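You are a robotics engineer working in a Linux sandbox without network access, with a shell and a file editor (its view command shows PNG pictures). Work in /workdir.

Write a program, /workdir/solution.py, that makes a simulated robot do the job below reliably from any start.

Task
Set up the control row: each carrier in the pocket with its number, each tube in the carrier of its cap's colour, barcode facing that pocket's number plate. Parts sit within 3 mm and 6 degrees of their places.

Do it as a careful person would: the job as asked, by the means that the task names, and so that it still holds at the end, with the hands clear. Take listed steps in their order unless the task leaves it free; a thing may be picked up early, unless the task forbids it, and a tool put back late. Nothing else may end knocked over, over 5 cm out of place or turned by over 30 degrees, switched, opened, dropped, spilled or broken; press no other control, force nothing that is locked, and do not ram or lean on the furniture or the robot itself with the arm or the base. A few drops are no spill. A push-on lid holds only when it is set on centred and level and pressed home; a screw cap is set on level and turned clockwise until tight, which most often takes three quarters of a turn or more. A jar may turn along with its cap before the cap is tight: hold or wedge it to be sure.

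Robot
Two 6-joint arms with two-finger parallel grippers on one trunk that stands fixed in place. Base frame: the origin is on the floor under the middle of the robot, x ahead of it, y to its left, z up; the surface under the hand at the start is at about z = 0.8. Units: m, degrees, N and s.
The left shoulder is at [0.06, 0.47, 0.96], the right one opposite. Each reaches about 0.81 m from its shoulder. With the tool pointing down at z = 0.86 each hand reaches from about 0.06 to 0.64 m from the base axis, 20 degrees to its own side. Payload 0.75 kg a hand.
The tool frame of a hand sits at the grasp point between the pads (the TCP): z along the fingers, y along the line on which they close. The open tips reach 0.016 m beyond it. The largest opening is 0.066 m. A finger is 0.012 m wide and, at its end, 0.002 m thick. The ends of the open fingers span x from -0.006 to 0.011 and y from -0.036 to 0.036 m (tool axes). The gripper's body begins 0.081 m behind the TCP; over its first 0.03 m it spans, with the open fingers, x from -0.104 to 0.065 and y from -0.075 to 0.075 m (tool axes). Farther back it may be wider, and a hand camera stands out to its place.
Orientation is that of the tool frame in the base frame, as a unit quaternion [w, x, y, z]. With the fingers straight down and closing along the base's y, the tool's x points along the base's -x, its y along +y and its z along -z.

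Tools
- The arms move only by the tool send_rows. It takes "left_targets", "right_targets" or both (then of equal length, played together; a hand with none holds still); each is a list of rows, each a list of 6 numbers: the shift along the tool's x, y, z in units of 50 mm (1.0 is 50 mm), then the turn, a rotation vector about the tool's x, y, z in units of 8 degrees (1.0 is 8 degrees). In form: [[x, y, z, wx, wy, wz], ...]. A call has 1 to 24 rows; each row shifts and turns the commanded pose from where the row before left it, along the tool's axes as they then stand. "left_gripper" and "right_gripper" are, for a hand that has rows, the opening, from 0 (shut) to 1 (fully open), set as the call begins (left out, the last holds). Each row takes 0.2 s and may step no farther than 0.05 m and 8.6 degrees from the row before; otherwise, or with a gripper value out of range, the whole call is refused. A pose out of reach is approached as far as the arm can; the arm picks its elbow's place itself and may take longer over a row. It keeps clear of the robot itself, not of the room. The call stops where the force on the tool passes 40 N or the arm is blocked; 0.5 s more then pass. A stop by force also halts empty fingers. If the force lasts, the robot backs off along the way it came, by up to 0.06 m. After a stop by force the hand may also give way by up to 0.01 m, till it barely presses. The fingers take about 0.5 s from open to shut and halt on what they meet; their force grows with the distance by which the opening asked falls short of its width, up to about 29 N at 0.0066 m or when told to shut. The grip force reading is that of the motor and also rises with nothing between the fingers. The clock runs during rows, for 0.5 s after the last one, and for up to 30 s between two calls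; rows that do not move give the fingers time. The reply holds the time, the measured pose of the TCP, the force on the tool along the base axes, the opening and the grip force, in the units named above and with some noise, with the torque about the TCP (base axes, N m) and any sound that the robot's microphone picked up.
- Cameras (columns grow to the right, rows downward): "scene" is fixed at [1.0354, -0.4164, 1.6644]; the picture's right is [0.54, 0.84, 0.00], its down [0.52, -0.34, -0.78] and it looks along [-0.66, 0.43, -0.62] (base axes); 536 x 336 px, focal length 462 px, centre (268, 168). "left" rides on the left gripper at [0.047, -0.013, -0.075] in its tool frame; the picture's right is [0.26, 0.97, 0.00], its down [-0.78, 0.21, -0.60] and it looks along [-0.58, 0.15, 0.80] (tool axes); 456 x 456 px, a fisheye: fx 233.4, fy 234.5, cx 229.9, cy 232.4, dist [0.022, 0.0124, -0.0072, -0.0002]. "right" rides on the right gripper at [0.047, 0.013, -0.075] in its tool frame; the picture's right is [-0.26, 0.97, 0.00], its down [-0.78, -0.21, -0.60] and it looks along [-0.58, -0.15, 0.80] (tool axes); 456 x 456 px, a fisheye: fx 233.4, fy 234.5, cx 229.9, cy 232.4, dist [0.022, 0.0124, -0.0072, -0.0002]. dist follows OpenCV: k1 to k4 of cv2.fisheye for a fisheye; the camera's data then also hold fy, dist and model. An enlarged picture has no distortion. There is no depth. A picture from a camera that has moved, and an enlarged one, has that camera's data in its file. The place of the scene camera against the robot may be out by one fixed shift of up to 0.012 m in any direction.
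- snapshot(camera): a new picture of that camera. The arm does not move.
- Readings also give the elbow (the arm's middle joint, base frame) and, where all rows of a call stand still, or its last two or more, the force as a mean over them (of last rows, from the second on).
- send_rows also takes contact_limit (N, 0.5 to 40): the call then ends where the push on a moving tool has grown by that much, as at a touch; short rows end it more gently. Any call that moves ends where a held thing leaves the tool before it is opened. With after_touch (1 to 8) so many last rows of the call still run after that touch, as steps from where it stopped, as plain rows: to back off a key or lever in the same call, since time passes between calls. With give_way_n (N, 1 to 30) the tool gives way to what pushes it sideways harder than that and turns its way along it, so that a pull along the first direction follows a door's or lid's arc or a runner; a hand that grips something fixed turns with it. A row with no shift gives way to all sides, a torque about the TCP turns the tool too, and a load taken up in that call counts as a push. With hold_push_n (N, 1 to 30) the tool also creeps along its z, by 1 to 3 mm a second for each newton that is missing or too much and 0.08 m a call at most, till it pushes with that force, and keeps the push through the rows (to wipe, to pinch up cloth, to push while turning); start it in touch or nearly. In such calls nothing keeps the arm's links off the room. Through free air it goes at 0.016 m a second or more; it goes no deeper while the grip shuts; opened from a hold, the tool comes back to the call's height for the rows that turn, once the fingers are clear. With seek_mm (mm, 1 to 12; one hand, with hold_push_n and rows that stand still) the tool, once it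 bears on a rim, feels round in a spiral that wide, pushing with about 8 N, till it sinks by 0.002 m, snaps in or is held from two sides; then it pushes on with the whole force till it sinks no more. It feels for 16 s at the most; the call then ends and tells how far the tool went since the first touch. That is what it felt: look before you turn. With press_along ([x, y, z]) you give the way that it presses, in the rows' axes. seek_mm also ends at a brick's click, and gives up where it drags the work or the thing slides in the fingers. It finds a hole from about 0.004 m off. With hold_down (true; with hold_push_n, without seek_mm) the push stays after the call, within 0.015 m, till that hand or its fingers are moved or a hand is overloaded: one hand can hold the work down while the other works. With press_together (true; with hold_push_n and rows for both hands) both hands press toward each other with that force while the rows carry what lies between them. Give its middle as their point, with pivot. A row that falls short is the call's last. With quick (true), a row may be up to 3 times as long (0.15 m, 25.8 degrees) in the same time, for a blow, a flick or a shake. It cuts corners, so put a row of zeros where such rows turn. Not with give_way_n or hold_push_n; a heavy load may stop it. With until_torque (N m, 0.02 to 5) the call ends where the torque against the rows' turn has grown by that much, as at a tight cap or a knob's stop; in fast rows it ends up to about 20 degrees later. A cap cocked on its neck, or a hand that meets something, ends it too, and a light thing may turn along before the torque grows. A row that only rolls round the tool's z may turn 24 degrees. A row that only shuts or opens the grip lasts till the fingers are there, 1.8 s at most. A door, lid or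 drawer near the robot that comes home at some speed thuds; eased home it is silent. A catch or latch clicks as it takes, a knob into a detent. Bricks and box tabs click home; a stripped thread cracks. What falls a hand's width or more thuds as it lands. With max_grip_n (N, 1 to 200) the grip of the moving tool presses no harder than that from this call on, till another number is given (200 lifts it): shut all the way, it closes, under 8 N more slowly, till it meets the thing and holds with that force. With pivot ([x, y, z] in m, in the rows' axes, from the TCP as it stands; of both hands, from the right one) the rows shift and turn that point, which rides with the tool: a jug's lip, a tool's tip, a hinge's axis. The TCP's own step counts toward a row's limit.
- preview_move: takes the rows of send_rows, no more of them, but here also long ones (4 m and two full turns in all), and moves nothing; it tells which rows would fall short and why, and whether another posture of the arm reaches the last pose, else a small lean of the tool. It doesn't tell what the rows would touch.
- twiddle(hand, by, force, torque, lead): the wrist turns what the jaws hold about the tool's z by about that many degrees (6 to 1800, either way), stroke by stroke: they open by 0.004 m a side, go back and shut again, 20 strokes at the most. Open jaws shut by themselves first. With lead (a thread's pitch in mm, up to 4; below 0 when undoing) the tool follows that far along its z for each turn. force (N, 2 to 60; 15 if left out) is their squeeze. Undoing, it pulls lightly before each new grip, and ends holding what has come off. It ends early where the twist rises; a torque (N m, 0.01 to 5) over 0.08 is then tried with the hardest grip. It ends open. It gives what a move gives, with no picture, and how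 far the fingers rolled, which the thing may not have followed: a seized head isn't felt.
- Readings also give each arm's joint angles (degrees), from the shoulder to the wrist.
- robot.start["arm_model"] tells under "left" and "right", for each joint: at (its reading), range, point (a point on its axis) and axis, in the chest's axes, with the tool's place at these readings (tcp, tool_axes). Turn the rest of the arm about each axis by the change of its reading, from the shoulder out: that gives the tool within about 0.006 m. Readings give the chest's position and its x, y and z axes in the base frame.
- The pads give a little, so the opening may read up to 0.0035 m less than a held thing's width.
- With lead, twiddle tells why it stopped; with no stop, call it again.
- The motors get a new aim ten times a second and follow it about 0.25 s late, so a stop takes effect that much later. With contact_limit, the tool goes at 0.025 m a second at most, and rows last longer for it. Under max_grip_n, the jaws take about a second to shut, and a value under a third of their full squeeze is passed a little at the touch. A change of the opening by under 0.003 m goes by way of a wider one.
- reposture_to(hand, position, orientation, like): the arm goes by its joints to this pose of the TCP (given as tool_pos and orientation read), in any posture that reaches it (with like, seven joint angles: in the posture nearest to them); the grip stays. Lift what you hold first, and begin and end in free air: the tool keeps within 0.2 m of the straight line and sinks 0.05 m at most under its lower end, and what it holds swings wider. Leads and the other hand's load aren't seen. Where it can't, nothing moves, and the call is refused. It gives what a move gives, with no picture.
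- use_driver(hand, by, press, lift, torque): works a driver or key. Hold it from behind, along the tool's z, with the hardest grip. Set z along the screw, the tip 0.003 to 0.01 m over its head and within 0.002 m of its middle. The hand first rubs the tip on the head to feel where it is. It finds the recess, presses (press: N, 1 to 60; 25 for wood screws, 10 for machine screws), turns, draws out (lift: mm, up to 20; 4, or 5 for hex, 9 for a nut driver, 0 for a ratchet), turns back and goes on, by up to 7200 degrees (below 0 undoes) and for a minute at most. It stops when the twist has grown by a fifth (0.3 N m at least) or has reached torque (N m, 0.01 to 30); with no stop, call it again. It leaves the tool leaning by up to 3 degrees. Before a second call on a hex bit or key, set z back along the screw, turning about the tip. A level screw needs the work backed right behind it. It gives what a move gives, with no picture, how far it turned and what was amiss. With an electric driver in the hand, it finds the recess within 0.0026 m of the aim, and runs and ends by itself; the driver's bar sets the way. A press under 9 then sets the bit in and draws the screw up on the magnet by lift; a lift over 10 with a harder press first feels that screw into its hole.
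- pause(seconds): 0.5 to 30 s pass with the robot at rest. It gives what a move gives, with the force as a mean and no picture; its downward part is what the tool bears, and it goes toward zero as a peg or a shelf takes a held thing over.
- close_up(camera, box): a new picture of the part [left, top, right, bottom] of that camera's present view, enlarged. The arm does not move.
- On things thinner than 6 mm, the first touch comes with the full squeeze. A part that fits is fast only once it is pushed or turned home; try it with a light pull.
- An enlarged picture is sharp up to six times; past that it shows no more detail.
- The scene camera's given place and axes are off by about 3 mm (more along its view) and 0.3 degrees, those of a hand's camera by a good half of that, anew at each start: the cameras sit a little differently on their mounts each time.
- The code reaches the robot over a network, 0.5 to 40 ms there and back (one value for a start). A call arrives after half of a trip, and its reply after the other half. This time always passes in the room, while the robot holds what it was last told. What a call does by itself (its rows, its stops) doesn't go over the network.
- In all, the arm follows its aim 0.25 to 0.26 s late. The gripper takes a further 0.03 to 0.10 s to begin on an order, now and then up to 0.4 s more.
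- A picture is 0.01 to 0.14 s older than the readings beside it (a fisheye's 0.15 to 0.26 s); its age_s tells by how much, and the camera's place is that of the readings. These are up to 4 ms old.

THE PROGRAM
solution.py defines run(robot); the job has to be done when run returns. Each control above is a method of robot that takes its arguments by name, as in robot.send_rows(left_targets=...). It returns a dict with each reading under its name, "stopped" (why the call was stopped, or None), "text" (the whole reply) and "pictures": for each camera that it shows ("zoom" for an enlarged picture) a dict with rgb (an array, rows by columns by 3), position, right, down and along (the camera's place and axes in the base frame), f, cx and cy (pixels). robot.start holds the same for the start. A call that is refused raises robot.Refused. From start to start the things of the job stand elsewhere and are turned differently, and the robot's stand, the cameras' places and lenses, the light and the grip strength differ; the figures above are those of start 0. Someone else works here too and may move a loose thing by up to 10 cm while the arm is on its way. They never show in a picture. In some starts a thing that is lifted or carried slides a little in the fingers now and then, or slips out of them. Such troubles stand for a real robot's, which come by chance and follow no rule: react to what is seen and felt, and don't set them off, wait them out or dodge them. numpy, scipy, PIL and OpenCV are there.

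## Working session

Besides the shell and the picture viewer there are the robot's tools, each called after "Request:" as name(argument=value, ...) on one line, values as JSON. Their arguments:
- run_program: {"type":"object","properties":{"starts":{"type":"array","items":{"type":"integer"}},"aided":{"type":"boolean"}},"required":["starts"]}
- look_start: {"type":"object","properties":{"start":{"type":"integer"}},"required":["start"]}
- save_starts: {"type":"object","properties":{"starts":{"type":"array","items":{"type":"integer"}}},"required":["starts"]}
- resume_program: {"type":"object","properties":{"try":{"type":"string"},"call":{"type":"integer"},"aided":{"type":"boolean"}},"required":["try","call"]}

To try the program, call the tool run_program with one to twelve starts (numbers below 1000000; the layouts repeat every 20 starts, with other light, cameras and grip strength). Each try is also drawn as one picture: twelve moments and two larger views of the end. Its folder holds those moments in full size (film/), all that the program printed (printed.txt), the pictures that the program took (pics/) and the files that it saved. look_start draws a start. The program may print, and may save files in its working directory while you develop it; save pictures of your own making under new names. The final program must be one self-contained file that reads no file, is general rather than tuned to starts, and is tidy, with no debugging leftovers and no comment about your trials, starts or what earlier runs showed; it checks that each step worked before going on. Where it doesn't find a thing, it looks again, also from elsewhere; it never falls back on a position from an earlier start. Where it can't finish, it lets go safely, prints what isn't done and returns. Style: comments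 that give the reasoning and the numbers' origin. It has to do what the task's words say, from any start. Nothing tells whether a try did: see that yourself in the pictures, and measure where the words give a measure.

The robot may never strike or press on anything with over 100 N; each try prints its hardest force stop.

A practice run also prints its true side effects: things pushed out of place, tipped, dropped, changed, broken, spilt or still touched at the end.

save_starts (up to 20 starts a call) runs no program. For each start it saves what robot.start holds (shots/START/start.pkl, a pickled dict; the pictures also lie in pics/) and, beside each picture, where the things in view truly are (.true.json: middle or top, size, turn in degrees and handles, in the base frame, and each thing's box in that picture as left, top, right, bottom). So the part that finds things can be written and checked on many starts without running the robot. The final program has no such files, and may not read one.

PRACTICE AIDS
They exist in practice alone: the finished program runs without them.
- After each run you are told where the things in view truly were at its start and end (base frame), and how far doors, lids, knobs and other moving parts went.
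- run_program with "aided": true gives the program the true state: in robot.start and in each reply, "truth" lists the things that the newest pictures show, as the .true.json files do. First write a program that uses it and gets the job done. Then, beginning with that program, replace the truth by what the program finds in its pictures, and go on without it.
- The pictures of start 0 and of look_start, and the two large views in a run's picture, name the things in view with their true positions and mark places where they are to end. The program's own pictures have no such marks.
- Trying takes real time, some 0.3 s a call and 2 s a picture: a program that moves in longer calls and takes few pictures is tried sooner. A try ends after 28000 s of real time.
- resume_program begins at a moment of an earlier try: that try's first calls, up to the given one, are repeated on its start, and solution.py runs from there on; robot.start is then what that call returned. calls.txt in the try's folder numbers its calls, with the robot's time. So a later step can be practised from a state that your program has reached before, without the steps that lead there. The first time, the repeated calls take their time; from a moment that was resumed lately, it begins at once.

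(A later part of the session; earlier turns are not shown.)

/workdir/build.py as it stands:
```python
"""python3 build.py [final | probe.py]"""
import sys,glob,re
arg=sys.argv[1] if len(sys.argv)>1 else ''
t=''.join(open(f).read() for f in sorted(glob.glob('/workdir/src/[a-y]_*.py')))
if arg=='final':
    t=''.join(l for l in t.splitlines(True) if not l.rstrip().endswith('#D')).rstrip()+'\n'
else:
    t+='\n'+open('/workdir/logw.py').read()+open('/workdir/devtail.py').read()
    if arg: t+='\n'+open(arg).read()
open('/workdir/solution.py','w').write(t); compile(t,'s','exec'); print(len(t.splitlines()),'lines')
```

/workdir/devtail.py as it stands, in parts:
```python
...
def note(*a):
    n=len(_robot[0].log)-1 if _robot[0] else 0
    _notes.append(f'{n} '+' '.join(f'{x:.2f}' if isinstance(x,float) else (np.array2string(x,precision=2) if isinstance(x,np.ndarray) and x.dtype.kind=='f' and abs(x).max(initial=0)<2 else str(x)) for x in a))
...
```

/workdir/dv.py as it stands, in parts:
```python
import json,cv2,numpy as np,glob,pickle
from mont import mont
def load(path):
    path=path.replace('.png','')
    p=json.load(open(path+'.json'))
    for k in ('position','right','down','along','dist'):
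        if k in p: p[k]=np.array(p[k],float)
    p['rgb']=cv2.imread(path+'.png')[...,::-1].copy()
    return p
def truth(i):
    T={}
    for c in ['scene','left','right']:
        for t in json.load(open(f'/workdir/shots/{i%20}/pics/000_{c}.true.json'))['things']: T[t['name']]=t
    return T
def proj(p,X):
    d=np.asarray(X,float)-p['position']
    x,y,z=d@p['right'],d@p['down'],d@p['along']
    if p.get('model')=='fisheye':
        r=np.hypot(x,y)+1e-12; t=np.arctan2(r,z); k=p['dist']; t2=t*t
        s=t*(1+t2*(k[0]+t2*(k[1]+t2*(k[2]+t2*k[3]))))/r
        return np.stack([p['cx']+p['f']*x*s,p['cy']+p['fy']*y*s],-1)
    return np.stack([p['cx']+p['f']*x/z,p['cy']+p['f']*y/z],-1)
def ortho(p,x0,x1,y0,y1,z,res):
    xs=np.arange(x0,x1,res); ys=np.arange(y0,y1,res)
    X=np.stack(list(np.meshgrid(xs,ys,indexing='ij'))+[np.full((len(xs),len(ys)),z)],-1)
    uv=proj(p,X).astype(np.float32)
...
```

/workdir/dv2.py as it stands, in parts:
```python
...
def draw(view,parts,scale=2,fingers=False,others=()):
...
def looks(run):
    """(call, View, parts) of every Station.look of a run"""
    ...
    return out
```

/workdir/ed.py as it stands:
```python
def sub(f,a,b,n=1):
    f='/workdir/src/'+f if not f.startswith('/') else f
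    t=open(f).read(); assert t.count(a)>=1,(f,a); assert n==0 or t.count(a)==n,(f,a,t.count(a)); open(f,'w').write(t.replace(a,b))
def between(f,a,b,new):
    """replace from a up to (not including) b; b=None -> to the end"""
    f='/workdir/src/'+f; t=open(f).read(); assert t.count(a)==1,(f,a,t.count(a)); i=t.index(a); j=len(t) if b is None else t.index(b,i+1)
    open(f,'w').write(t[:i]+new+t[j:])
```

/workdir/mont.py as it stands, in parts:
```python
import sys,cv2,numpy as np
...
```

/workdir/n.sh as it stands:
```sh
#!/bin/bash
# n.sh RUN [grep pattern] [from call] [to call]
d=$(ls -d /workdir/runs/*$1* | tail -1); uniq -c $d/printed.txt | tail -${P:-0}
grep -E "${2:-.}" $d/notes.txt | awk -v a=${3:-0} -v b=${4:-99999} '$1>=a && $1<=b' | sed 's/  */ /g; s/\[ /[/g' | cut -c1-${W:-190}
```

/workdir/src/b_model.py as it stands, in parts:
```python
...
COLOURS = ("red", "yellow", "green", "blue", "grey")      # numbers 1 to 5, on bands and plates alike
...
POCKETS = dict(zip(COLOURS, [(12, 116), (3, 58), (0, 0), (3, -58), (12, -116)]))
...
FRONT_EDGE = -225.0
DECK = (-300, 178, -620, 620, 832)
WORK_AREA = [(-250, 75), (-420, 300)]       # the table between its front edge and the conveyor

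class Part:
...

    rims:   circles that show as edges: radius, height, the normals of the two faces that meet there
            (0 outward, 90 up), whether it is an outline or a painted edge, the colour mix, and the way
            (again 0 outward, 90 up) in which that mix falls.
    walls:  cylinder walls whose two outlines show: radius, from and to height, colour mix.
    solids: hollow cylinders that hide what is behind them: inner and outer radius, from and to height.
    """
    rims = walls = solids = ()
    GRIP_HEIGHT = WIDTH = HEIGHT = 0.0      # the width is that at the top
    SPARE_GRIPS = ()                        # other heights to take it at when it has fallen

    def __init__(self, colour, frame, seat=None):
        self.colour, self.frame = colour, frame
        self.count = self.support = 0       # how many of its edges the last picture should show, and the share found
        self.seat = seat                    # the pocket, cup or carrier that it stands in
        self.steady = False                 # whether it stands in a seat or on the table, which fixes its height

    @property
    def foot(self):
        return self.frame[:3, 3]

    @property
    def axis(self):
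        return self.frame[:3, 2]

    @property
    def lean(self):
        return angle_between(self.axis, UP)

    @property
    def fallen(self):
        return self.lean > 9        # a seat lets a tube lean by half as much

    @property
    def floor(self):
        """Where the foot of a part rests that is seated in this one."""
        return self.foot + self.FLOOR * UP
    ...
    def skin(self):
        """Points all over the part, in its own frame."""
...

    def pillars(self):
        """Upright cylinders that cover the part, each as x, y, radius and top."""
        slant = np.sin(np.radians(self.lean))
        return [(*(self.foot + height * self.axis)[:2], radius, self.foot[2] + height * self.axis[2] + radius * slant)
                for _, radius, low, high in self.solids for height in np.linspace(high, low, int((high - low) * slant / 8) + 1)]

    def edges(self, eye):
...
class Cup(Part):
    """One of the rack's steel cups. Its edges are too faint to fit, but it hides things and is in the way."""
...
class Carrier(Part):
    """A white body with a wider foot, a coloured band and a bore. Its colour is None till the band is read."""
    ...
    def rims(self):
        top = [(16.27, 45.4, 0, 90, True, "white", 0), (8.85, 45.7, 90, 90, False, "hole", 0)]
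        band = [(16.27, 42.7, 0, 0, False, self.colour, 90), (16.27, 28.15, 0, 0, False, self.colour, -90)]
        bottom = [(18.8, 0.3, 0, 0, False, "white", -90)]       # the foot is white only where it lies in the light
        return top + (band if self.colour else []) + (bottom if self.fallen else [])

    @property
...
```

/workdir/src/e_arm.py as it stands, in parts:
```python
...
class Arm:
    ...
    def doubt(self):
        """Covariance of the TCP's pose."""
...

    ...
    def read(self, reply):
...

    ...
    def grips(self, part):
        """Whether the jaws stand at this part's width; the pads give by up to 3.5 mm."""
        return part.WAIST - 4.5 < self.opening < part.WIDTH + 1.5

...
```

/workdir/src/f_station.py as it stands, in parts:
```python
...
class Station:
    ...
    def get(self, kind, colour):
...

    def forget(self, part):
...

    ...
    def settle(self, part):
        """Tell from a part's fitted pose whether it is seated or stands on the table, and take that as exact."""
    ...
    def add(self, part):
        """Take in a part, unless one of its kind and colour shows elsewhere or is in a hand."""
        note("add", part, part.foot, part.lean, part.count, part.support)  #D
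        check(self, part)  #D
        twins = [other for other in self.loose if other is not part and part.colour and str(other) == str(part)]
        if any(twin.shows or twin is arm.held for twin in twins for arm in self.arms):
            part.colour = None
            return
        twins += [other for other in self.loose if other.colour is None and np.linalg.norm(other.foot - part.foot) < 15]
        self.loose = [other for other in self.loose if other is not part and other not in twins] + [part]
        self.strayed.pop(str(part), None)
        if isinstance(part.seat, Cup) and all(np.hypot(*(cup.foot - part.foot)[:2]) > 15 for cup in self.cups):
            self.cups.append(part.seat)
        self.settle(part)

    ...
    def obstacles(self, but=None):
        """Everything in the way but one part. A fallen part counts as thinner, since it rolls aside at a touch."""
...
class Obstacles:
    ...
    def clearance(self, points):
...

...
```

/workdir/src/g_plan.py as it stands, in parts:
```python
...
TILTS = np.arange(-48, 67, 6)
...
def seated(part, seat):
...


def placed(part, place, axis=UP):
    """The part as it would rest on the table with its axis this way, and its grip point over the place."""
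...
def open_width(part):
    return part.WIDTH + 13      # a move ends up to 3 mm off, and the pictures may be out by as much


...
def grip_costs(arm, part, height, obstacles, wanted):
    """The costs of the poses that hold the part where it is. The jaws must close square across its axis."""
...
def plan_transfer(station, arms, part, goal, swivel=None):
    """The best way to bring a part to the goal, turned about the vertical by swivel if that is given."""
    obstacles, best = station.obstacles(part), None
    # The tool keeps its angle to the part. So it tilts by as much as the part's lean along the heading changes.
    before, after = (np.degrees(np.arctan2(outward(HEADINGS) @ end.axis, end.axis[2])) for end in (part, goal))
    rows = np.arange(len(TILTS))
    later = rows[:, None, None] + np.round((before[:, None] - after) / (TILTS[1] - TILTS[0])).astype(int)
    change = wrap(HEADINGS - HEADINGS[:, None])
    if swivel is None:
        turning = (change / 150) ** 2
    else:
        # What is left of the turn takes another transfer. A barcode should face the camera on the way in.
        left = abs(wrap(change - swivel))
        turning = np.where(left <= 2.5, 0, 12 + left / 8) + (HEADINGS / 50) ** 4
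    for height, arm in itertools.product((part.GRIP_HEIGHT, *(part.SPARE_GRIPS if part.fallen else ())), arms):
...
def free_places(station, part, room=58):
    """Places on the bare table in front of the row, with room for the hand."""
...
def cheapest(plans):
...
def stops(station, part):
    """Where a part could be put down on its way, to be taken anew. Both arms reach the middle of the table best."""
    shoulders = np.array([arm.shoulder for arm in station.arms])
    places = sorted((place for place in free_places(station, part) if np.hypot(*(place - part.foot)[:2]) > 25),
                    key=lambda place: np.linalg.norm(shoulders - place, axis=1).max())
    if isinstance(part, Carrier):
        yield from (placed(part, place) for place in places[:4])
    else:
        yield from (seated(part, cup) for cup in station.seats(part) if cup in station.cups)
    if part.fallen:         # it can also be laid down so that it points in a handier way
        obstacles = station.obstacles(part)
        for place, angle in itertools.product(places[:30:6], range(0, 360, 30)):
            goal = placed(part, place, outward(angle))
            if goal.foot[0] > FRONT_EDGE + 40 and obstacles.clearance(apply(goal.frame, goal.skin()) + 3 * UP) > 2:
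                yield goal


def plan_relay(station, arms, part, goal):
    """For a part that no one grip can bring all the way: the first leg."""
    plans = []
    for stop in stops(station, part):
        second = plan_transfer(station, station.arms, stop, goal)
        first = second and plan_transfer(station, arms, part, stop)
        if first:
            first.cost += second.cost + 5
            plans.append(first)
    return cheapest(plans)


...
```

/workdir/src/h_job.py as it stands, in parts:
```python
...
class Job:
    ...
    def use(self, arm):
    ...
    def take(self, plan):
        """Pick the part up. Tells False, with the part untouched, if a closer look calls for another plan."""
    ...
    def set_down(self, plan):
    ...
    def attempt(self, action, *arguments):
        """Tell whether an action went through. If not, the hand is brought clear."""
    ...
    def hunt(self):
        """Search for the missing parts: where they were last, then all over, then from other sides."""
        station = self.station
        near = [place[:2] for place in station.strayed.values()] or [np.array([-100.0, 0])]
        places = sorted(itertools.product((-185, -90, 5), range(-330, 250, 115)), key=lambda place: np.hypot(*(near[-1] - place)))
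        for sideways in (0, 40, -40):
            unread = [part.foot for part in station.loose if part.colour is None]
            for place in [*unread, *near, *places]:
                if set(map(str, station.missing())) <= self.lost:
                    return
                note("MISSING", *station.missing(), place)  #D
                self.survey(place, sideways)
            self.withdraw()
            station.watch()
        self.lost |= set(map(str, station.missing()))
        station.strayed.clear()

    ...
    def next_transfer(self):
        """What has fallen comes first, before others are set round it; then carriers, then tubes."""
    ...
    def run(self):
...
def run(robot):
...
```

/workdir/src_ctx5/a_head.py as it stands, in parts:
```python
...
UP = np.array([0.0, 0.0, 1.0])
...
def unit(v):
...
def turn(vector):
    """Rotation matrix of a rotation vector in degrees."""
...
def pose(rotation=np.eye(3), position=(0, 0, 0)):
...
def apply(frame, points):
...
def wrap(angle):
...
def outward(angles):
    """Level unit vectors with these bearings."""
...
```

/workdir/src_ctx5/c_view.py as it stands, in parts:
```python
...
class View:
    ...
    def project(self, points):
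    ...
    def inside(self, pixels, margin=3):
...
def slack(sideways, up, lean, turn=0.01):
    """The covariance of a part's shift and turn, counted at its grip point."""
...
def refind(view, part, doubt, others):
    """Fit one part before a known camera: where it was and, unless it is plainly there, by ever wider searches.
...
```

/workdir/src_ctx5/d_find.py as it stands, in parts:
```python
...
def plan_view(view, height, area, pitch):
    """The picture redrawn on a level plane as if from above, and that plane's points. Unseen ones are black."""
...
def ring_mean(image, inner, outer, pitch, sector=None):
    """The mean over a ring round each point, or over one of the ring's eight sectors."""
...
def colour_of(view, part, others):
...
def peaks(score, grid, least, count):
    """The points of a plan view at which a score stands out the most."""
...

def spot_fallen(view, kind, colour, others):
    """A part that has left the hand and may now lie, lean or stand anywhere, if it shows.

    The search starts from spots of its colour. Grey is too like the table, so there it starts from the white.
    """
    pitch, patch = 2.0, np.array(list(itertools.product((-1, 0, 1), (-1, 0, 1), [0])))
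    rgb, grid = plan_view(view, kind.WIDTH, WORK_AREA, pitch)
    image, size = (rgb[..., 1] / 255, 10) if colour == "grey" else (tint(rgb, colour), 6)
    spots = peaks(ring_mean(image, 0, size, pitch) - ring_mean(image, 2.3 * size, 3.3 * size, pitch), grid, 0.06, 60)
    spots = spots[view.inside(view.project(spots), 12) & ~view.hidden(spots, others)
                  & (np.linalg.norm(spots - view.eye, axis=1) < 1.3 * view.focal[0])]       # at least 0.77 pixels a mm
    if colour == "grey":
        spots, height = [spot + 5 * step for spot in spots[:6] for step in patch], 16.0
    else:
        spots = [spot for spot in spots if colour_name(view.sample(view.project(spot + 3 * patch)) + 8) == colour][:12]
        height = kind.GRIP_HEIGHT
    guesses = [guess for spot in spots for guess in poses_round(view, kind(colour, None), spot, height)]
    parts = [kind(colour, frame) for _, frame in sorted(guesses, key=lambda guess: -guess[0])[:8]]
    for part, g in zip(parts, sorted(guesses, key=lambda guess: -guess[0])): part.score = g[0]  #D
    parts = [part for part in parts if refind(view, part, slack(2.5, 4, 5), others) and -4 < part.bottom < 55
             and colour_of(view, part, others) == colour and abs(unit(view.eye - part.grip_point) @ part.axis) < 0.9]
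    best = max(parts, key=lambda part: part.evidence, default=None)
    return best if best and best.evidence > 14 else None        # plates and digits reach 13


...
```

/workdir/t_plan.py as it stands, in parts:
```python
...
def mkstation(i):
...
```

```bash
cd /workdir; cat logw.py; cat devtail.py; cat t_plan.py; cat t_f2.py
```

```text
class Logged:
    def __init__(s,robot):
        s._r=robot; s.start=robot.start; s.Refused=robot.Refused; s.log=[('start',{},s._slim(robot.start))]
    def _slim(s,r): return {k:v for k,v in r.items() if k not in('pictures','text')}
    def __getattr__(s,n):
        f=getattr(s._r,n)
        def g(**kw):
            try: r=f(**kw)
            except s.Refused as e:
                s.log.append((n,kw,{'refused':str(e)})); raise
            s.log.append((n,kw,s._slim(r))); return r
        return g
    def save(s):
        import pickle; pickle.dump(s.log,open('log.pkl','wb'))
np.set_printoptions(precision=1,suppress=True,linewidth=250,floatmode='fixed')
_notes=[];_robot=[None]
def note(*a):
    n=len(_robot[0].log)-1 if _robot[0] else 0
    _notes.append(f'{n} '+' '.join(f'{x:.2f}' if isinstance(x,float) else (np.array2string(x,precision=2) if isinstance(x,np.ndarray) and x.dtype.kind=='f' and abs(x).max(initial=0)<2 else str(x)) for x in a))
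_keep={}
def keep(k,v): _keep.setdefault(k,[]).append(v)
_real=globals().get('run')
def run(robot):
    import pickle,traceback
    r=Logged(robot); _robot[0]=r; _notes.clear(); _keep.clear()
    try: (globals().get('probe') or _real)(r)
    except Exception: print(traceback.format_exc()[-900:])
    finally:
        r.save(); open('notes.txt','w').write('\n'.join(_notes)+'\n'); pickle.dump(_keep,open('keep.pkl','wb'))

_org=[None]
def check(station,part):
    L=_robot[0].log
    if 'truth' not in L[0][2] or not part.colour: return
    T={t['name']:t for t in L[0][2]['truth']}
    o=np.array(T['red capped control tube']['centre'])*1000+[150.6,97.7,0]; o[2]=800
    name=part.colour+(' banded carrier' if isinstance(part,Carrier) else ' capped control tube')
    for t in L[-1][2].get('truth',[]):
        if t['name']==name:
            c=np.array(t['centre'])*1000-o; m=part.foot+part.axis*part.HEIGHT/2
            note('   truth',part,'at',c,'est-true',m-c,'tilt',t['tilt'],'est',part.lean,'yaw',t['yaw'],'label',wrap(t['yaw']-90.),'est',bearing(part.frame[:3,0]))

def keep_zoom(view,tube,others,held):
    yaw=[t['yaw'] for k in (-2,-1) for t in _robot[0].log[k][2].get('truth',[]) if t['name']==tube.colour+' capped control tube']
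    d=dict(view.__dict__); d['rgb']=d['rgb'].astype(np.uint8)
    keep('zoom',(f"{len(_robot[0].log)-1} {'held' if held else 'rest'}",d,tube.colour,tube.frame,yaw[-1] if yaw else None,[(type(p).__name__,p.colour,p.frame) for p in others]))
exec(open('/workdir/dv2.py').read())
def mkstation(i):
    class R: start=pickle.load(open(f'/workdir/shots/{i}/start.pkl','rb'))
    j=Job(R); s=j.station; T=truth(i); o=origin(T); s.base=pose(position=-o)
    for a in s.arms: a.base=s.base
    s.loose=[p for p in true_parts(T) if not isinstance(p,Pocket) and p.colour in COLOURS]
    s.cups=[Cup((-150,y)) for y in (-54,-98,-142,-186)]
    for p in s.loose: s.settle(p)
    return j,s
if __name__=='__main__':
  for i in map(int,sys.argv[1:]):
    j,s=mkstation(i); t0=time.time(); out=[]
    for p in s.loose:
        if isinstance(p,Tube): p.frame=p.frame@pose(turn(UP*({'red':-40,'yellow':-125,'green':-80,'blue':-155}[p.colour]-90))); p.read=True
    for k in range(14):
        p=j.next_transfer()
        if p is None: break
        for a in s.arms: a.parked=a is not p.arm
        out.append(f"{str(p.part)[:3]}{type(p.part).__name__[0]}{p.arm.side[0]}{'' if p.goal.seat else '*'}({p.cost:.0f},{p.tilt})")
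        sw=p.second-p.first
        if isinstance(p.part,Tube): sw+=np.clip(wrap(p.part.swivel-sw),-10,10)
        p.part.frame=pose(turn(UP*sw)@p.part.frame[:3,:3],p.goal.foot); s.settle(p.part)
    print(i,f'{time.time()-t0:.0f}s',' '.join(out),'LEFT',[str(p) for p in s.loose if not j.is_done(p)])
exec(open('/workdir/dv2.py').read())
R=pickle.load(open('/tmp/f1.pkl','rb'))
err=lambda r: np.linalg.norm(r['m']-r['tc']) if r['tc'] is not None and r['m'] is not None else 999
sel=[r for r in R if eval(sys.argv[1])]; Z=int(sys.argv[2]) if len(sys.argv)>2 else 2
print(len(sel)); sel=sel[::max(1,len(sel)//18)][:18]; C={}; ims=[]
for r in sel:
    if r['s'] not in C: C[r['s']]={i:(v,P) for i,v,P in looks(f"018_start{r['s']}")}
    v,P=C[r['s']][r['i']]; c,k=r['name'].split(); ps=[(Tube if k=='tube' else Carrier)(c,r['frame'])] if r['m'] is not None else []
    im=draw(v,ps,Z); u=(v.project((r['m'] if err(r)>15 and r['m'] is not None and len(sys.argv)>3 else r['tc'])[None])[0]*Z).astype(int)
    im=np.pad(im,((130,130),(130,130),(0,0)))[u[1]:u[1]+260,u[0]:u[0]+260].copy()
    cv2.putText(im,f"{r['s']} {r['name']} {r['sup']:.2f}/{r['count']} d{r['dist']:.0f}",(3,14),0,.45,(255,255,255)); ims.append(im)
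ims+=[np.zeros_like(ims[0])]*(-len(ims)%6)
cv2.imwrite('v/a.png',np.vstack([np.hstack(ims[k:k+6]) for k in range(0,len(ims),6)]))
```

```bash
cd /workdir; cp -r src src_ctx6; export OMP_NUM_THREADS=1; python3 t_u1.py; ./n.sh 025_start1010 "PLAN|TROUBLE|forget|add|MISSING|PLACED" | head -70
```

```text
4 add green carrier [-114.8 39.2 -0.0] 0.00 44 1.00
4 add red carrier [-62.6 -196.5 -0.0] 0.00 44 0.82
4 add grey carrier [-152.9 129.8 -0.0] 0.00 44 1.00
4 add yellow tube [-151.0 -185.9 5.0] 0.00 25 0.84
4 add blue tube [-150.7 -142.1 5.0] 0.00 26 1.00
4 add red tube [-150.9 -98.5 5.0] 0.00 28 0.82
4 add green tube [-150.7 -54.1 5.0] 0.00 27 1.00
6 add yellow carrier [-124.8 224.0 -0.0] 0.00 44 1.00
6 add blue carrier [-23.4 220.8 -0.0] 0.00 44 1.00
15 PLAN green carrier right green pocket [0.0 0.0 4.3] [0.00 0.00 1.00] cost 2.47 h 35.00 tilt 18 50 45
39 PLACED green carrier green pocket [0.81 0.66 0.00] 0.00 0.87 0.00
39 PLAN grey carrier right grey pocket [12.0 -116.0 4.3] [0.00 0.00 1.00] cost 0.75 h 35.00 tilt 24 55 35
67 PLACED grey carrier grey pocket [-0.57 -0.36 0.00] 0.00 0.99 0.00
67 PLAN red carrier right red pocket [12.0 116.0 4.3] [0.00 0.00 1.00] cost 5.23 h 35.00 tilt 42 55 50
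82 TROUBLE the right arm did not get there (stopped in row 11 (right hand): the held thing left the tool; the commanded pose is now the measured one)
85 forget red carrier
85 MISSING red carrier [-6.9 -42.6]
88 MISSING red carrier (5, -100)
90 MISSING red carrier (5, 15)
92 MISSING red carrier (-90, -100)
94 MISSING red carrier (-90, 15)
96 MISSING red carrier (5, -215)
98 MISSING red carrier (5, 130)
100 MISSING red carrier (-185, -100)
102 MISSING red carrier (-185, 15)
104 MISSING red carrier (-90, -215)
106 MISSING red carrier (-90, 130)
108 MISSING red carrier (-185, -215)
110 MISSING red carrier (-185, 130)
112 MISSING red carrier (5, -330)
114 MISSING red carrier (5, 245)
117 MISSING red carrier (-90, -330)
120 MISSING red carrier (-90, 245)
123 MISSING red carrier (-185, -330)
126 MISSING red carrier (-185, 245)
132 MISSING red carrier [-6.9 -42.6]
134 MISSING red carrier (5, -100)
136 MISSING red carrier (5, 15)
138 MISSING red carrier (-90, -100)
140 MISSING red carrier (-90, 15)
142 MISSING red carrier (5, -215)
144 MISSING red carrier (5, 130)
146 MISSING red carrier (-185, -100)
148 add grey carrier [-68.8 42.8 1.0] 2.97 44 0.77
148 MISSING red carrier (-185, 15)
150 add grey carrier [12.2 -116.2 4.3] 0.00 73 0.93
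150 MISSING red carrier (-90, -215)
152 MISSING red carrier (-90, 130)
154 MISSING red carrier (-185, -215)
156 MISSING red carrier (-185, 130)
158 MISSING red carrier (5, -330)
160 MISSING red carrier (5, 245)
163 MISSING red carrier (-90, -330)
166 MISSING red carrier (-90, 245)
169 MISSING red carrier (-185, -330)
172 MISSING red carrier (-185, 245)
178 MISSING red carrier [-6.9 -42.6]
180 MISSING red carrier (5, -100)
182 MISSING red carrier (5, 15)
184 MISSING red carrier (-90, -100)
186 MISSING red carrier (-90, 15)
188 MISSING red carrier (5, -215)
190 MISSING red carrier (5, 130)
193 MISSING red carrier (-185, -100)
195 MISSING red carrier (-185, 15)
197 MISSING red carrier (-90, -215)
200 MISSING red carrier (-90, 130)
203 MISSING red carrier (-185, -215)
206 MISSING red carrier (-185, 130)
208 MISSING red carrier (5, -330)
```

View /workdir/v/u.png

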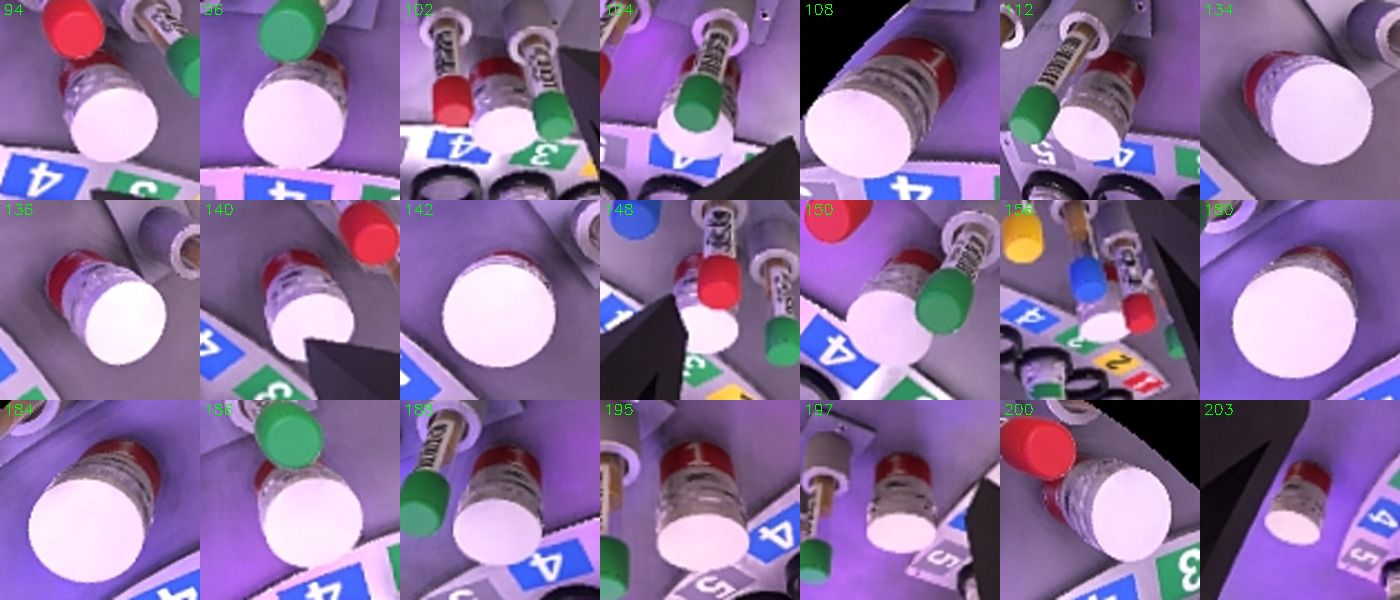

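```bash
cd /workdir; cat > e1.py <<'EOF'
from ed import *
sub('b_model.py','''    GRIP_HEIGHT = WIDTH = HEIGHT = 0.0      # the width is that at the top
''','''    GRIP_HEIGHT = WIDTH = HEIGHT = 0.0      # the width is that at the top
''')
sub('b_model.py','''    @property
    def floor(self):
        """Where the foot of a part rests''','''    @property
    def inverted(self):
        return self.lean > 135

    @property
    def girth(self):
        """Its greatest width."""
        return 2 * max(solid[1] for solid in self.solids)

    @property
    def floor(self):
        """Where the foot of a part rests''')
sub('b_model.py','''        return [(*(self.foot + height * self.axis)[:2], radius, self.foot[2] + height * self.axis[2] + radius * slant)
                for _, radius, low, high in self.solids for height in np.linspace(high, low, int((high - low) * slant / 8) + 1)]
''','''        discs = [(self.foot + height * self.axis, radius) for _, radius, low, high in self.solids
                 for height in np.linspace(high, low, int((high - low) * slant / 8) + 1 + self.inverted)]
        return [(x, y, radius, z + radius * slant) for (x, y, z), radius in discs]
''')
sub('b_model.py','''        return top + (band if self.colour else []) + (bottom if self.fallen else [])
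''','''        if self.inverted:       # then its top is in the shade, and its sole is a bright disc
            top, bottom = [], [(18.8, 0, -90, -90, False, "white", 0)]
        return top + (band if self.colour else []) + (bottom if self.fallen else [])
''')
sub('d_find.py','''def spot_fallen(view, kind, colour, others):''','''def poses_on_head(view):
    """Guesses for a carrier that stands upside down: from above it is a white disc."""
    pitch = 2.0
    rgb, grid = plan_view(view, Carrier.HEIGHT, WORK_AREA, pitch)
    light = np.log(rgb[..., 1] + 15)
    score = ring_mean(light, 0, 17, pitch) - ring_mean(light, 21, 26, pitch)
    return [pose(turn([180, 0, 0]), sole) for sole in peaks(score, grid, 0.2, 4)]


def spot_fallen(view, kind, colour, others):''')
sub('d_find.py','''    parts = [kind(colour, frame) for _, frame in sorted(guesses, key=lambda guess: -guess[0])[:8]]
    for part, g in zip(parts, sorted(guesses, key=lambda guess: -guess[0])): part.score = g[0]  #D
''','''    frames = [frame for _, frame in sorted(guesses, key=lambda guess: -guess[0])[:8]]
    parts = [kind(colour, frame) for frame in frames + (poses_on_head(view) if kind is Carrier else [])]
''')
sub('e_arm.py','self.opening < part.WIDTH + 1.5','self.opening < part.girth + 1.5')
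sub('g_plan.py','''    return part.WIDTH + 13      # a move ends up to 3 mm off, and the pictures may be out by as much''',
'''    """A move ends up to 3 mm off, and the pictures may be out by as much."""
    return 13 + (part.girth if part.inverted else part.WIDTH)''')
sub('g_plan.py','np.round((before[:, None] - after) /','np.round(wrap(before[:, None] - after) /')
EOF
python3 e1.py; cat > t_u3.py <<'EOF'
exec(open('/workdir/dv2.py').read())
L=looks('025_start1010'); n=0
for call,v,parts in L:
    if 85<=call<=226:
        others=[p for p in parts if not (p.colour=='red' and isinstance(p,Carrier))]+[Cup((-150,y)) for y in (-54,-98,-142,-186)]
        t0=time.time(); p=spot_fallen(v,Carrier,'red',others)
        u=v.project(np.array([-103.6,-53.7,30])); 
        print(call,v.inside(u,20),f'{time.time()-t0:.1f}s',None if p is None else (p.foot,round(p.lean),p.count,round(p.support,2)))
EOF
export OMP_NUM_THREADS=1; python3 t_u3.py | grep -v "False.*None"
```

```text
88 True 1.9s None
90 True 2.2s None
94 True 3.1s None
96 True 2.8s None
102 True 2.3s None
104 True 2.3s None
106 True 2.5s (array([-107.79,  -64.24,   55.6 ]), 176, np.int64(50), np.float64(0.84))
108 True 3.2s (array([-102.51,  -55.06,   43.21]), 180, np.int64(71), np.float64(0.86))
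110 True 0.7s None
112 True 3.0s None
123 True 2.7s None
126 True 0.6s None
134 True 2.3s None
136 True 2.7s (array([-103.9 ,  -52.84,   43.38]), 180, np.int64(92), np.float64(0.87))
140 True 3.4s (array([-103.64,  -53.56,   44.33]), 180, np.int64(75), np.float64(0.88))
142 True 3.9s None
144 True 2.3s None
148 True 0.7s None
150 True 2.8s None
152 True 0.7s None
156 True 0.9s None
166 True 0.7s None
172 True 0.6s None
180 True 3.2s None
184 True 3.1s (array([-102.6 ,  -55.17,   42.37]), 179, np.int64(84), np.float64(0.93))
186 True 2.7s None
188 True 2.8s None
193 True 2.3s None
195 True 3.5s None
197 True 3.8s None
200 True 2.8s (array([-102.38,  -52.89,   42.76]), 179, np.int64(78), np.float64(0.86))
203 True 3.6s (array([-103.54,  -54.92,   44.2 ]), 180, np.int64(73), np.float64(0.92))
206 True 1.9s None
208 True 2.8s (array([-100.72,  -55.82,   42.7 ]), 180, np.int64(89), np.float64(0.87))
213 True 0.9s None
219 True 2.2s None
225 True 0.7s (array([-103.88,  -53.76,   45.21]), 180, np.int64(102), np.float64(0.89))
```

```bash
cd /workdir; git status 2>/dev/null | head -1; grep -n "inverted\|poses_on_head" src/*.py; cat > t_u3.py <<'EOF'
exec(open('/workdir/dv2.py').read())
L=looks('025_start1010'); n=0; ims=[]
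for call,v,parts in L:
    if call in (94,96,102,106,108,112,134,136,140,142,180,184,186,188,195,197,200,203):
        others=[p for p in parts if not (p.colour=='red' and isinstance(p,Carrier))]+[Cup((-150,y)) for y in (-54,-98,-142,-186)]
        G=[f for f in poses_on_head(v) if np.hypot(f[0,3]+103.6,f[1,3]+53.7)<12]
        if not G: print(call,'no peak',[f[:2,3] for f in poses_on_head(v)]); continue
        p=Carrier('red',G[0]); refind(v,p,slack(2.5,4,5),others)
        print(call,G[0][:3,3],'->',p.foot,round(p.lean),p.count,round(p.support,2),round(p.bottom,1),colour_of(v,p,others),round(abs(unit(v.eye-p.grip_point)@p.axis),2))
        Z=3; im=draw(v,[p],Z,others=others); u=(v.project(p.foot-UP*20)*Z).astype(int)
        im=np.pad(im,((130,130),(130,130),(0,0)))[u[1]:u[1]+260,u[0]:u[0]+260].copy(); cv2.putText(im,str(call),(3,14),0,.5,(255,255,255)); ims.append(im)
ims+=[np.zeros_like(ims[0])]*(-len(ims)%6)
cv2.imwrite('v/a.png',np.vstack([np.hstack(ims[k:k+6]) for k in range(0,len(ims),6)]))
EOF
export OMP_NUM_THREADS=1; python3 t_u3.py
```

```text
src/b_model.py:67:    def inverted(self):
src/b_model.py:112:                 for height in np.linspace(high, low, int((high - low) * slant / 8) + 1 + self.inverted)]
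src/b_model.py:189:        if self.inverted:       # then its top is in the shade, and its sole is a bright disc
src/d_find.py:159:def poses_on_head(view):
src/d_find.py:186:    parts = [kind(colour, frame) for frame in frames + (poses_on_head(view) if kind is Carrier else [])]
src/g_plan.py:43:    return 13 + (part.girth if part.inverted else part.WIDTH)
94 no peak [array([-144.,  212.]), array([  74., -386.]), array([-220.,   94.]), array([-174., -216.])]
96 [-106.  -54.   46.] -> [-102.38  -53.99   42.36] 179 70 0.9 -4.0 red 0.91
102 no peak [array([-82.,  -2.]), array([ -78., -104.]), array([-52.,  28.]), array([-228.,  236.])]
106 no peak [array([-192., -312.]), array([-92.,  88.]), array([-186.,  -14.]), array([-212., -136.])]
108 [-102.  -52.   46.] -> [-102.51  -55.06   43.21] 180 71 0.86 -2.9 red 0.78
112 no peak [array([-88., -90.]), array([  72., -148.]), array([  16., -122.]), array([  -2., -118.])]
134 [-102.  -56.   46.] -> [-103.98  -52.67   42.2 ] 179 78 0.91 -4.0 red 0.92
136 no peak [array([-190.,  -16.]), array([-136., -126.]), array([-148., -104.]), array([-182.,  112.])]
140 [-108.  -62.   46.] -> [-104.01  -54.38   45.62] 180 75 0.87 -0.5 red 0.82
142 [-104.  -54.   46.] -> [-103.19  -53.39   42.37] 179 48 0.96 -3.9 None 0.97
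180 [-104.  -52.   46.] -> [-102.63  -54.66   42.21] 179 66 0.98 -4.0 None 0.95
184 [-104.  -50.   46.] -> [-102.6   -55.17   42.37] 179 84 0.93 -3.8 red 0.89
186 no peak [array([ 74., 166.]), array([-228., -240.]), array([-202., -102.]), array([-68.,  12.])]
188 no peak [array([-126.,  226.]), array([-212., -132.]), array([-148.,  190.]), array([-138.,  208.])]
195 no peak [array([-86.,  36.]), array([ 8., -2.]), array([-42.,  16.]), array([-10.,   4.])]
197 no peak [array([-62., 150.]), array([-80., 156.]), array([-32., 130.]), array([-82.,  22.])]
200 [-106.  -54.   46.] -> [-102.38  -52.89   42.76] 179 78 0.86 -3.4 red 0.83
203 [-106.  -52.   46.] -> [-103.54  -54.92   44.2 ] 180 73 0.92 -1.9 red 0.59
```

View /workdir/v/a.png

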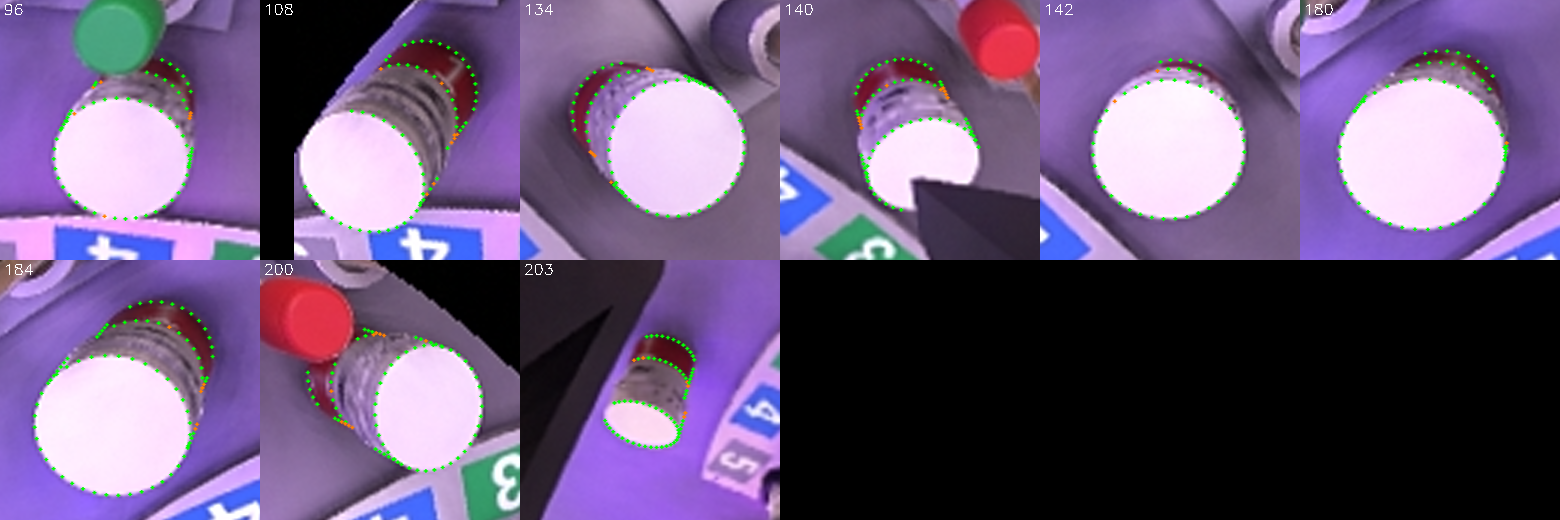

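```bash
cd /workdir; cat > e1.py <<'EOF'
from ed import *
sub('b_model.py','[(18.8, 0, -90, -90, False, "white", 0)]','[(18.25, 0, -90, -90, False, "white", 0)]')
sub('d_find.py','''    score = ring_mean(light, 0, 17, pitch) - ring_mean(light, 21, 26, pitch)
    return [pose(turn([180, 0, 0]), sole) for sole in peaks(score, grid, 0.2, 4)]''',
'''    steps = np.sort([ring_mean(light, 10, 16, pitch, k) - ring_mean(light, 21, 26, pitch, k) for k in range(8)], 0)
    return [pose(turn([180, 0, 0]), sole) for sole in peaks(steps[2], grid, 0.1, 4)]      # two sectors may be hidden''')
EOF
python3 e1.py; export OMP_NUM_THREADS=1; python3 t_u3.py | cut -c1-150
```

```text
94 [-108.  -54.   46.] -> [-104.1   -54.23   45.65] 179 80 0.9 -0.7 red 0.87
96 [-108.  -52.   46.] -> [-104.41  -53.53   46.36] 179 67 0.88 0.1 red 0.92
102 no peak [array([-80.,   0.]), array([6., 2.]), array([-56.,  26.]), array([ -82., -106.])]
106 [-108.  -56.   46.] -> [-105.07  -57.15   47.96] 178 58 0.78 1.4 red 0.73
108 [-106.  -54.   46.] -> [-103.82  -53.63   45.17] 179 69 0.83 -1.0 red 0.79
112 no peak [array([ 8., -2.]), array([-88., -92.]), array([  20., -118.]), array([-90.,  68.])]
134 [-102.  -56.   46.] -> [-103.34  -54.38   45.87] 179 75 0.92 -0.3 red 0.93
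136 [-102.  -56.   46.] -> [-103.19  -54.75   45.76] 179 87 0.84 -0.5 red 0.82
140 [-106.  -58.   46.] -> [-104.53  -55.77   47.2 ] 179 75 0.85 0.8 red 0.83
142 [-104.  -56.   46.] -> [-104.14  -54.24   46.74] 179 44 0.98 0.6 None 0.97
180 [-104.  -54.   46.] -> [-103.56  -53.46   46.1 ] 179 53 1.0 -0.1 None 0.96
184 [-106.  -52.   46.] -> [-103.65  -53.41   45.66] 179 80 0.91 -0.5 red 0.9
186 [-102.  -54.   46.] -> [-103.83  -54.07   45.54] 179 64 0.89 -0.7 None 0.92
188 [-108.  -50.   46.] -> [-104.37  -53.39   46.03] 179 90 0.87 -0.2 red 0.81
195 no peak [array([ 8., -2.]), array([  20., -120.]), array([-84.,  40.]), array([-38.,  10.])]
197 [-106.  -54.   46.] -> [-104.23  -53.62   45.29] 179 95 0.85 -1.0 red 0.65
200 [-108.  -56.   46.] -> [-103.91  -54.68   45.74] 179 76 0.87 -0.4 red 0.84
203 no peak [array([ 4., -4.]), array([  16., -122.]), array([-246., -240.]), array([-126.,  226.])]
```

```bash
cd /workdir; cat > e1.py <<'EOF'
from ed import *
sub('f_station.py','''        """Take in a part, unless one of its kind and colour shows elsewhere or is in a hand."""''',
'''        """Take in a part, unless one of its kind and colour shows elsewhere or is in a hand.

        One that is merely out of view counts as moved only for a find that is beyond doubt.
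        """''')
sub('f_station.py','''        if any(twin.shows or twin is arm.held for twin in twins for arm in self.arms):''',
'''        if any(twin.shows or twin is arm.held or part.support < 0.9 for twin in twins for arm in self.arms):''')
sub('b_model.py','WORK_AREA = [(-250, 75), (-420, 300)]','WORK_AREA = [(-250, 75), (-620, 300)]')
sub('h_job.py','range(-330, 250, 115)','range(-560, 250, 115)')
EOF
python3 e1.py
cat > t_p5.py <<'EOF'
exec(open('/workdir/t_plan.py').read().split("if __name__")[0])
import multiprocessing as mp
CASES=[(10,'red',(-103.6,-53.7)),(0,'green',(-110,40)),(3,'blue',(-160,100)),(7,'grey',(-100,-230)),(12,'yellow',(-90,180)),(18,'red',(-40,29)),(5,'red',(-190,0)),(9,'grey',(-20,-200))]
def job(a):
    i,c,xy=a; j,s=mkstation(i)
    for p in s.loose:
        if isinstance(p,Carrier) and p.colour!=c: p.frame=pose(position=(*POCKETS[p.colour],4.3)); s.settle(p)
    p=s.get(Carrier,c); p.seat=None; p.steady=False; p.frame=pose(turn([179,0,0]),(*xy,46))
    t0=time.time(); out=[]
    for n in range(10):
        q=j.next_transfer()
        if q is None: out.append('NONE'); break
        out.append(f"{'*' if q.part is p else str(q.part)[:3]+type(q.part).__name__[0]}{q.arm.side[0]}{'cup' if isinstance(q.goal.seat,Cup) else 'home' if q.goal.seat else ('lay' if q.goal.fallen else 'stand')}({q.cost:.0f},h{q.height:.0f},t{q.tilt},{q.first},{q.second})")
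        q.part.frame=pose(turn(UP*180)) @ pose(q.goal.frame[:3,:3]) if not q.goal.fallen else q.goal.frame; q.part.frame[:3,3]=q.goal.foot; s.settle(q.part)
        if p.seat: break
    return f"{i} {p} {xy} {time.time()-t0:.0f}s "+' '.join(out)
if __name__=='__main__':
    for l in mp.Pool(2).imap(job,CASES): print(l,flush=True)
EOF
export OMP_NUM_THREADS=1; timeout 550 python3 t_p5.py
```

```text
10 red carrier (-103.6, -53.7) 29s *rlay(37,h35,t-48,-55,90) *lhome(14,h35,t-36,90,-20)
0 green carrier (-110, 40) 30s *llay(32,h35,t48,-30,30) *lhome(13,h35,t-36,-150,-10)
3 blue carrier (-160, 100) 27s *llay(33,h35,t-36,-35,0) *lhome(14,h35,t-30,0,-5)
7 grey carrier (-100, -230) 22s *rlay(40,h35,t-36,35,-25) *rhome(17,h35,t-30,-35,55)
12 yellow carrier (-90, 180) 23s *llay(31,h35,t-42,-5,0) *lhome(13,h35,t-24,0,-5)
18 red carrier (-40, 29) 23s *llay(33,h35,t48,-5,30) *lhome(11,h35,t-36,-150,-65)
5 red carrier (-190, 0) 36s *llay(31,h35,t48,-90,30) *lhome(12,h35,t-36,-150,-65)
9 grey carrier (-20, -200) 78s redTlhome(29,h73,t48,-90,20) redTlhome(5,h73,t30,-25,-25) redTlhome(5,h73,t30,-25,-25) redTlhome(5,h73,t30,-25,-25) redTlhome(5,h73,t30,-25,-25) redTlhome(5,h73,t30,-25,-25) redTlhome(5,h73,t30,-25,-25) redTlhome(5,h73,t30,-25,-25) redTlhome(5,h73,t30,-25,-25) redTlhome(5,h73,t30,-25,-25)
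```

```bash
cd /workdir; cat > t_p6.py <<'EOF'
exec(open('/workdir/t_plan.py').read().split("if __name__")[0])
i,c,xy=9,'grey',(-20,-200); j,s=mkstation(i)
for p in s.loose:
    if isinstance(p,Carrier) and p.colour!=c: p.frame=pose(position=(*POCKETS[p.colour],4.3)); s.settle(p)
p=s.get(Carrier,c); p.seat=None; p.steady=False; p.frame=pose(turn([179,0,0]),(*xy,46))
print([a.shoulder for a in s.arms]); ob=s.obstacles(p)
for a in s.arms:
    for h in (35,23):
        C=grip_costs(a,p,h,ob,np.ones((len(TILTS),1),bool)); print(a.side,h,C.min(1).round(0))
goal=seated(p,s.get(Pocket,c))
for a in s.arms:
    C=grip_costs(a,goal,35,ob,np.ones((len(TILTS),1),bool)); print('goal',a.side,C.min(1).round(0))
for st in stops(s,p):
    b=plan_transfer(s,s.arms,st,goal); a=plan_transfer(s,s.arms,p,st)
    print(st.foot,st.axis,a and round(a.cost),b and round(b.cost))
EOF
export OMP_NUM_THREADS=1; timeout 550 python3 t_p6.py | head -30
```

```text
[array([-495.7,  450.3,  160.2]), array([-495.7, -489.7,  160.2])]
left 35 [inf inf inf inf inf inf inf inf inf inf inf inf inf inf inf inf inf inf inf inf]
left 23 [inf inf inf inf inf inf inf inf inf inf inf inf inf inf inf inf inf inf inf inf]
right 35 [11.  7.  6.  5.  5.  4.  4.  4.  4.  1.  1.  1.  2.  3.  4.  5.  6. 10. inf inf]
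right 23 [ 8.  7.  6.  5.  4.  4.  3.  4.  3.  1.  0.  1.  1.  2.  3.  5.  6.  7. 10. inf]
goal left [inf inf inf inf inf inf inf inf inf inf inf inf inf inf inf inf inf inf inf inf]
goal right [13. 11. 10.  9.  9. 12. inf inf inf inf inf  5.  2.  1.  1.  2.  3.  5.  6.  8.]
[-185.    0.    0.] [0. 0. 1.] None 4
[-185.   20.    0.] [0. 0. 1.] None 4
[-165.   20.    0.] [0. 0. 1.] None 4
[-185.   40.    0.] [0. 0. 1.] None 4
[-167.5   -30.31   18.35] [-0.5   0.87  0.  ] None None
[-154.69  -17.5    18.35] [-0.87  0.5   0.  ] None 17
[-150.   -0.   19.] [-1.  0.  0.] None 13
[-154.69   17.5    18.35] [-0.87 -0.5   0.  ] None 14
[-167.5    30.31   18.35] [-0.5  -0.87  0.  ] None None
[-120.  -20.   19.] [1. 0. 0.] None None
[-115.31  -37.5    18.35] [0.87 0.5  0.  ] None None
[-102.5   -50.31   18.35] [0.5  0.87 0.  ] None None
[-85. -55.  19.] [0. 1. 0.] 22 None
[-85.  15.  19.] [-0. -1.  0.] None 19
[-102.5    10.31   18.35] [ 0.5  -0.87  0.  ] None 24
[-115.31   -2.5    18.35] [ 0.87 -0.5   0.  ] None None
[-120.    0.   19.] [1. 0. 0.] None None
[-115.31  -17.5    18.35] [0.87 0.5  0.  ] None None
[-102.5   -30.31   18.35] [0.5  0.87 0.  ] None None
[-85. -35.  19.] [0. 1. 0.] 23 None
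[-85.  35.  19.] [-0. -1.  0.] None 18
[-102.5    30.31   18.35] [ 0.5  -0.87  0.  ] None None
[-115.31   17.5    18.35] [ 0.87 -0.5   0.  ] None None
```

```bash
cd /workdir; cat > e1.py <<'EOF'
from ed import *
sub('g_plan.py','''        obstacles = station.obstacles(part)
        for place, angle in itertools.product(places[:30:6], range(0, 360, 30)):''',
'''        obstacles = station.obstacles(part)
        nearest = sorted(places, key=lambda place: np.linalg.norm(place - part.foot))
        for place, angle in itertools.product(places[:24:6] + nearest[:12:6], range(0, 360, 30)):''')
sub('g_plan.py','''    """For a part that no one grip can bring all the way: the first leg."""
    plans = []
    for stop in stops(station, part):
        second = plan_transfer(station, station.arms, stop, goal)
        first = second and plan_transfer(station, arms, part, stop)
        if first:
            first.cost += second.cost + 5
            plans.append(first)''','''    """For a part that no one grip can bring all the way: the first leg. One on its head gains by lying down at all."""
    plans = []
    for stop in stops(station, part):
        second = plan_transfer(station, station.arms, stop, goal)
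        first = (second or part.inverted) and plan_transfer(station, arms, part, stop)
        if first:
            first.cost += 5 + (second.cost if second else 30)
            plans.append(first)''')
EOF
python3 e1.py; export OMP_NUM_THREADS=1; timeout 550 python3 t_p5.py
```

```text
10 red carrier (-103.6, -53.7) 35s *rlay(37,h35,t-48,-55,90) *lhome(14,h35,t-36,90,-20)
0 green carrier (-110, 40) 43s *llay(32,h35,t48,-30,30) *lhome(13,h35,t-36,-150,-10)
3 blue carrier (-160, 100) 36s *llay(30,h35,t-42,-110,-90) *lhome(12,h35,t-48,-90,-70)
7 grey carrier (-100, -230) 40s *rlay(32,h35,t-36,45,90) *rhome(13,h35,t-24,90,50)
12 yellow carrier (-90, 180) 45s *llay(29,h35,t-42,-5,0) *lhome(11,h35,t-36,0,-15)
18 red carrier (-40, 29) 38s *llay(33,h35,t48,-5,30) *lhome(12,h35,t-36,-150,-65)
5 red carrier (-190, 0) 64s *llay(31,h35,t48,-90,30) *lhome(12,h35,t-36,-150,-65)
9 grey carrier (-20, -200) 26s *rlay(34,h35,t42,-15,-90) *rhome(13,h35,t-24,90,55)
```

```bash
cd /workdir; cat > p10.py <<'EOF'
def probe(robot):
    rnd=np.random.default_rng(int(1e4*abs(robot.start['left_tool_pos'][0])))
    class J(Job):
        def prepare(self):
            Job.prepare(self); s=self.station
            for c in rnd.permutation(COLOURS):
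                p=s.get(Carrier,c)
                if not p: continue
                places=free_places(s,p,50); place=places[rnd.integers(len(places))]
                head=placed(p,place,unit(np.array([.01,0,-1]))); best=None
                for pl in sorted(free_places(s,p),key=lambda q:np.linalg.norm(q-place))[:20:7]:
                    for a in range(0,360,30):
                        g=placed(p,pl,outward(a))
                        if g.foot[0]<FRONT_EDGE+40 or s.obstacles(p).clearance(apply(g.frame,g.skin())+3*UP)<2: continue
                        b=plan_transfer(s,s.arms,g,head); f=b and plan_transfer(s,s.arms,p,g)
                        if f: f.cost+=b.cost; best=cheapest([best,f])
                if best:
                    def do(plan):
                        self.use(plan.arm); self.take(plan); self.set_down(plan)
                    self.attempt(do,best); plan=plan_transfer(s,s.arms,p,head)
                    if plan: self.attempt(do,plan)
                    note('DROP',p,p.foot,p.lean); s.forget(p); return
    J(robot).run()
EOF
python3 build.py p10.py
```

```text
2089 lines
```

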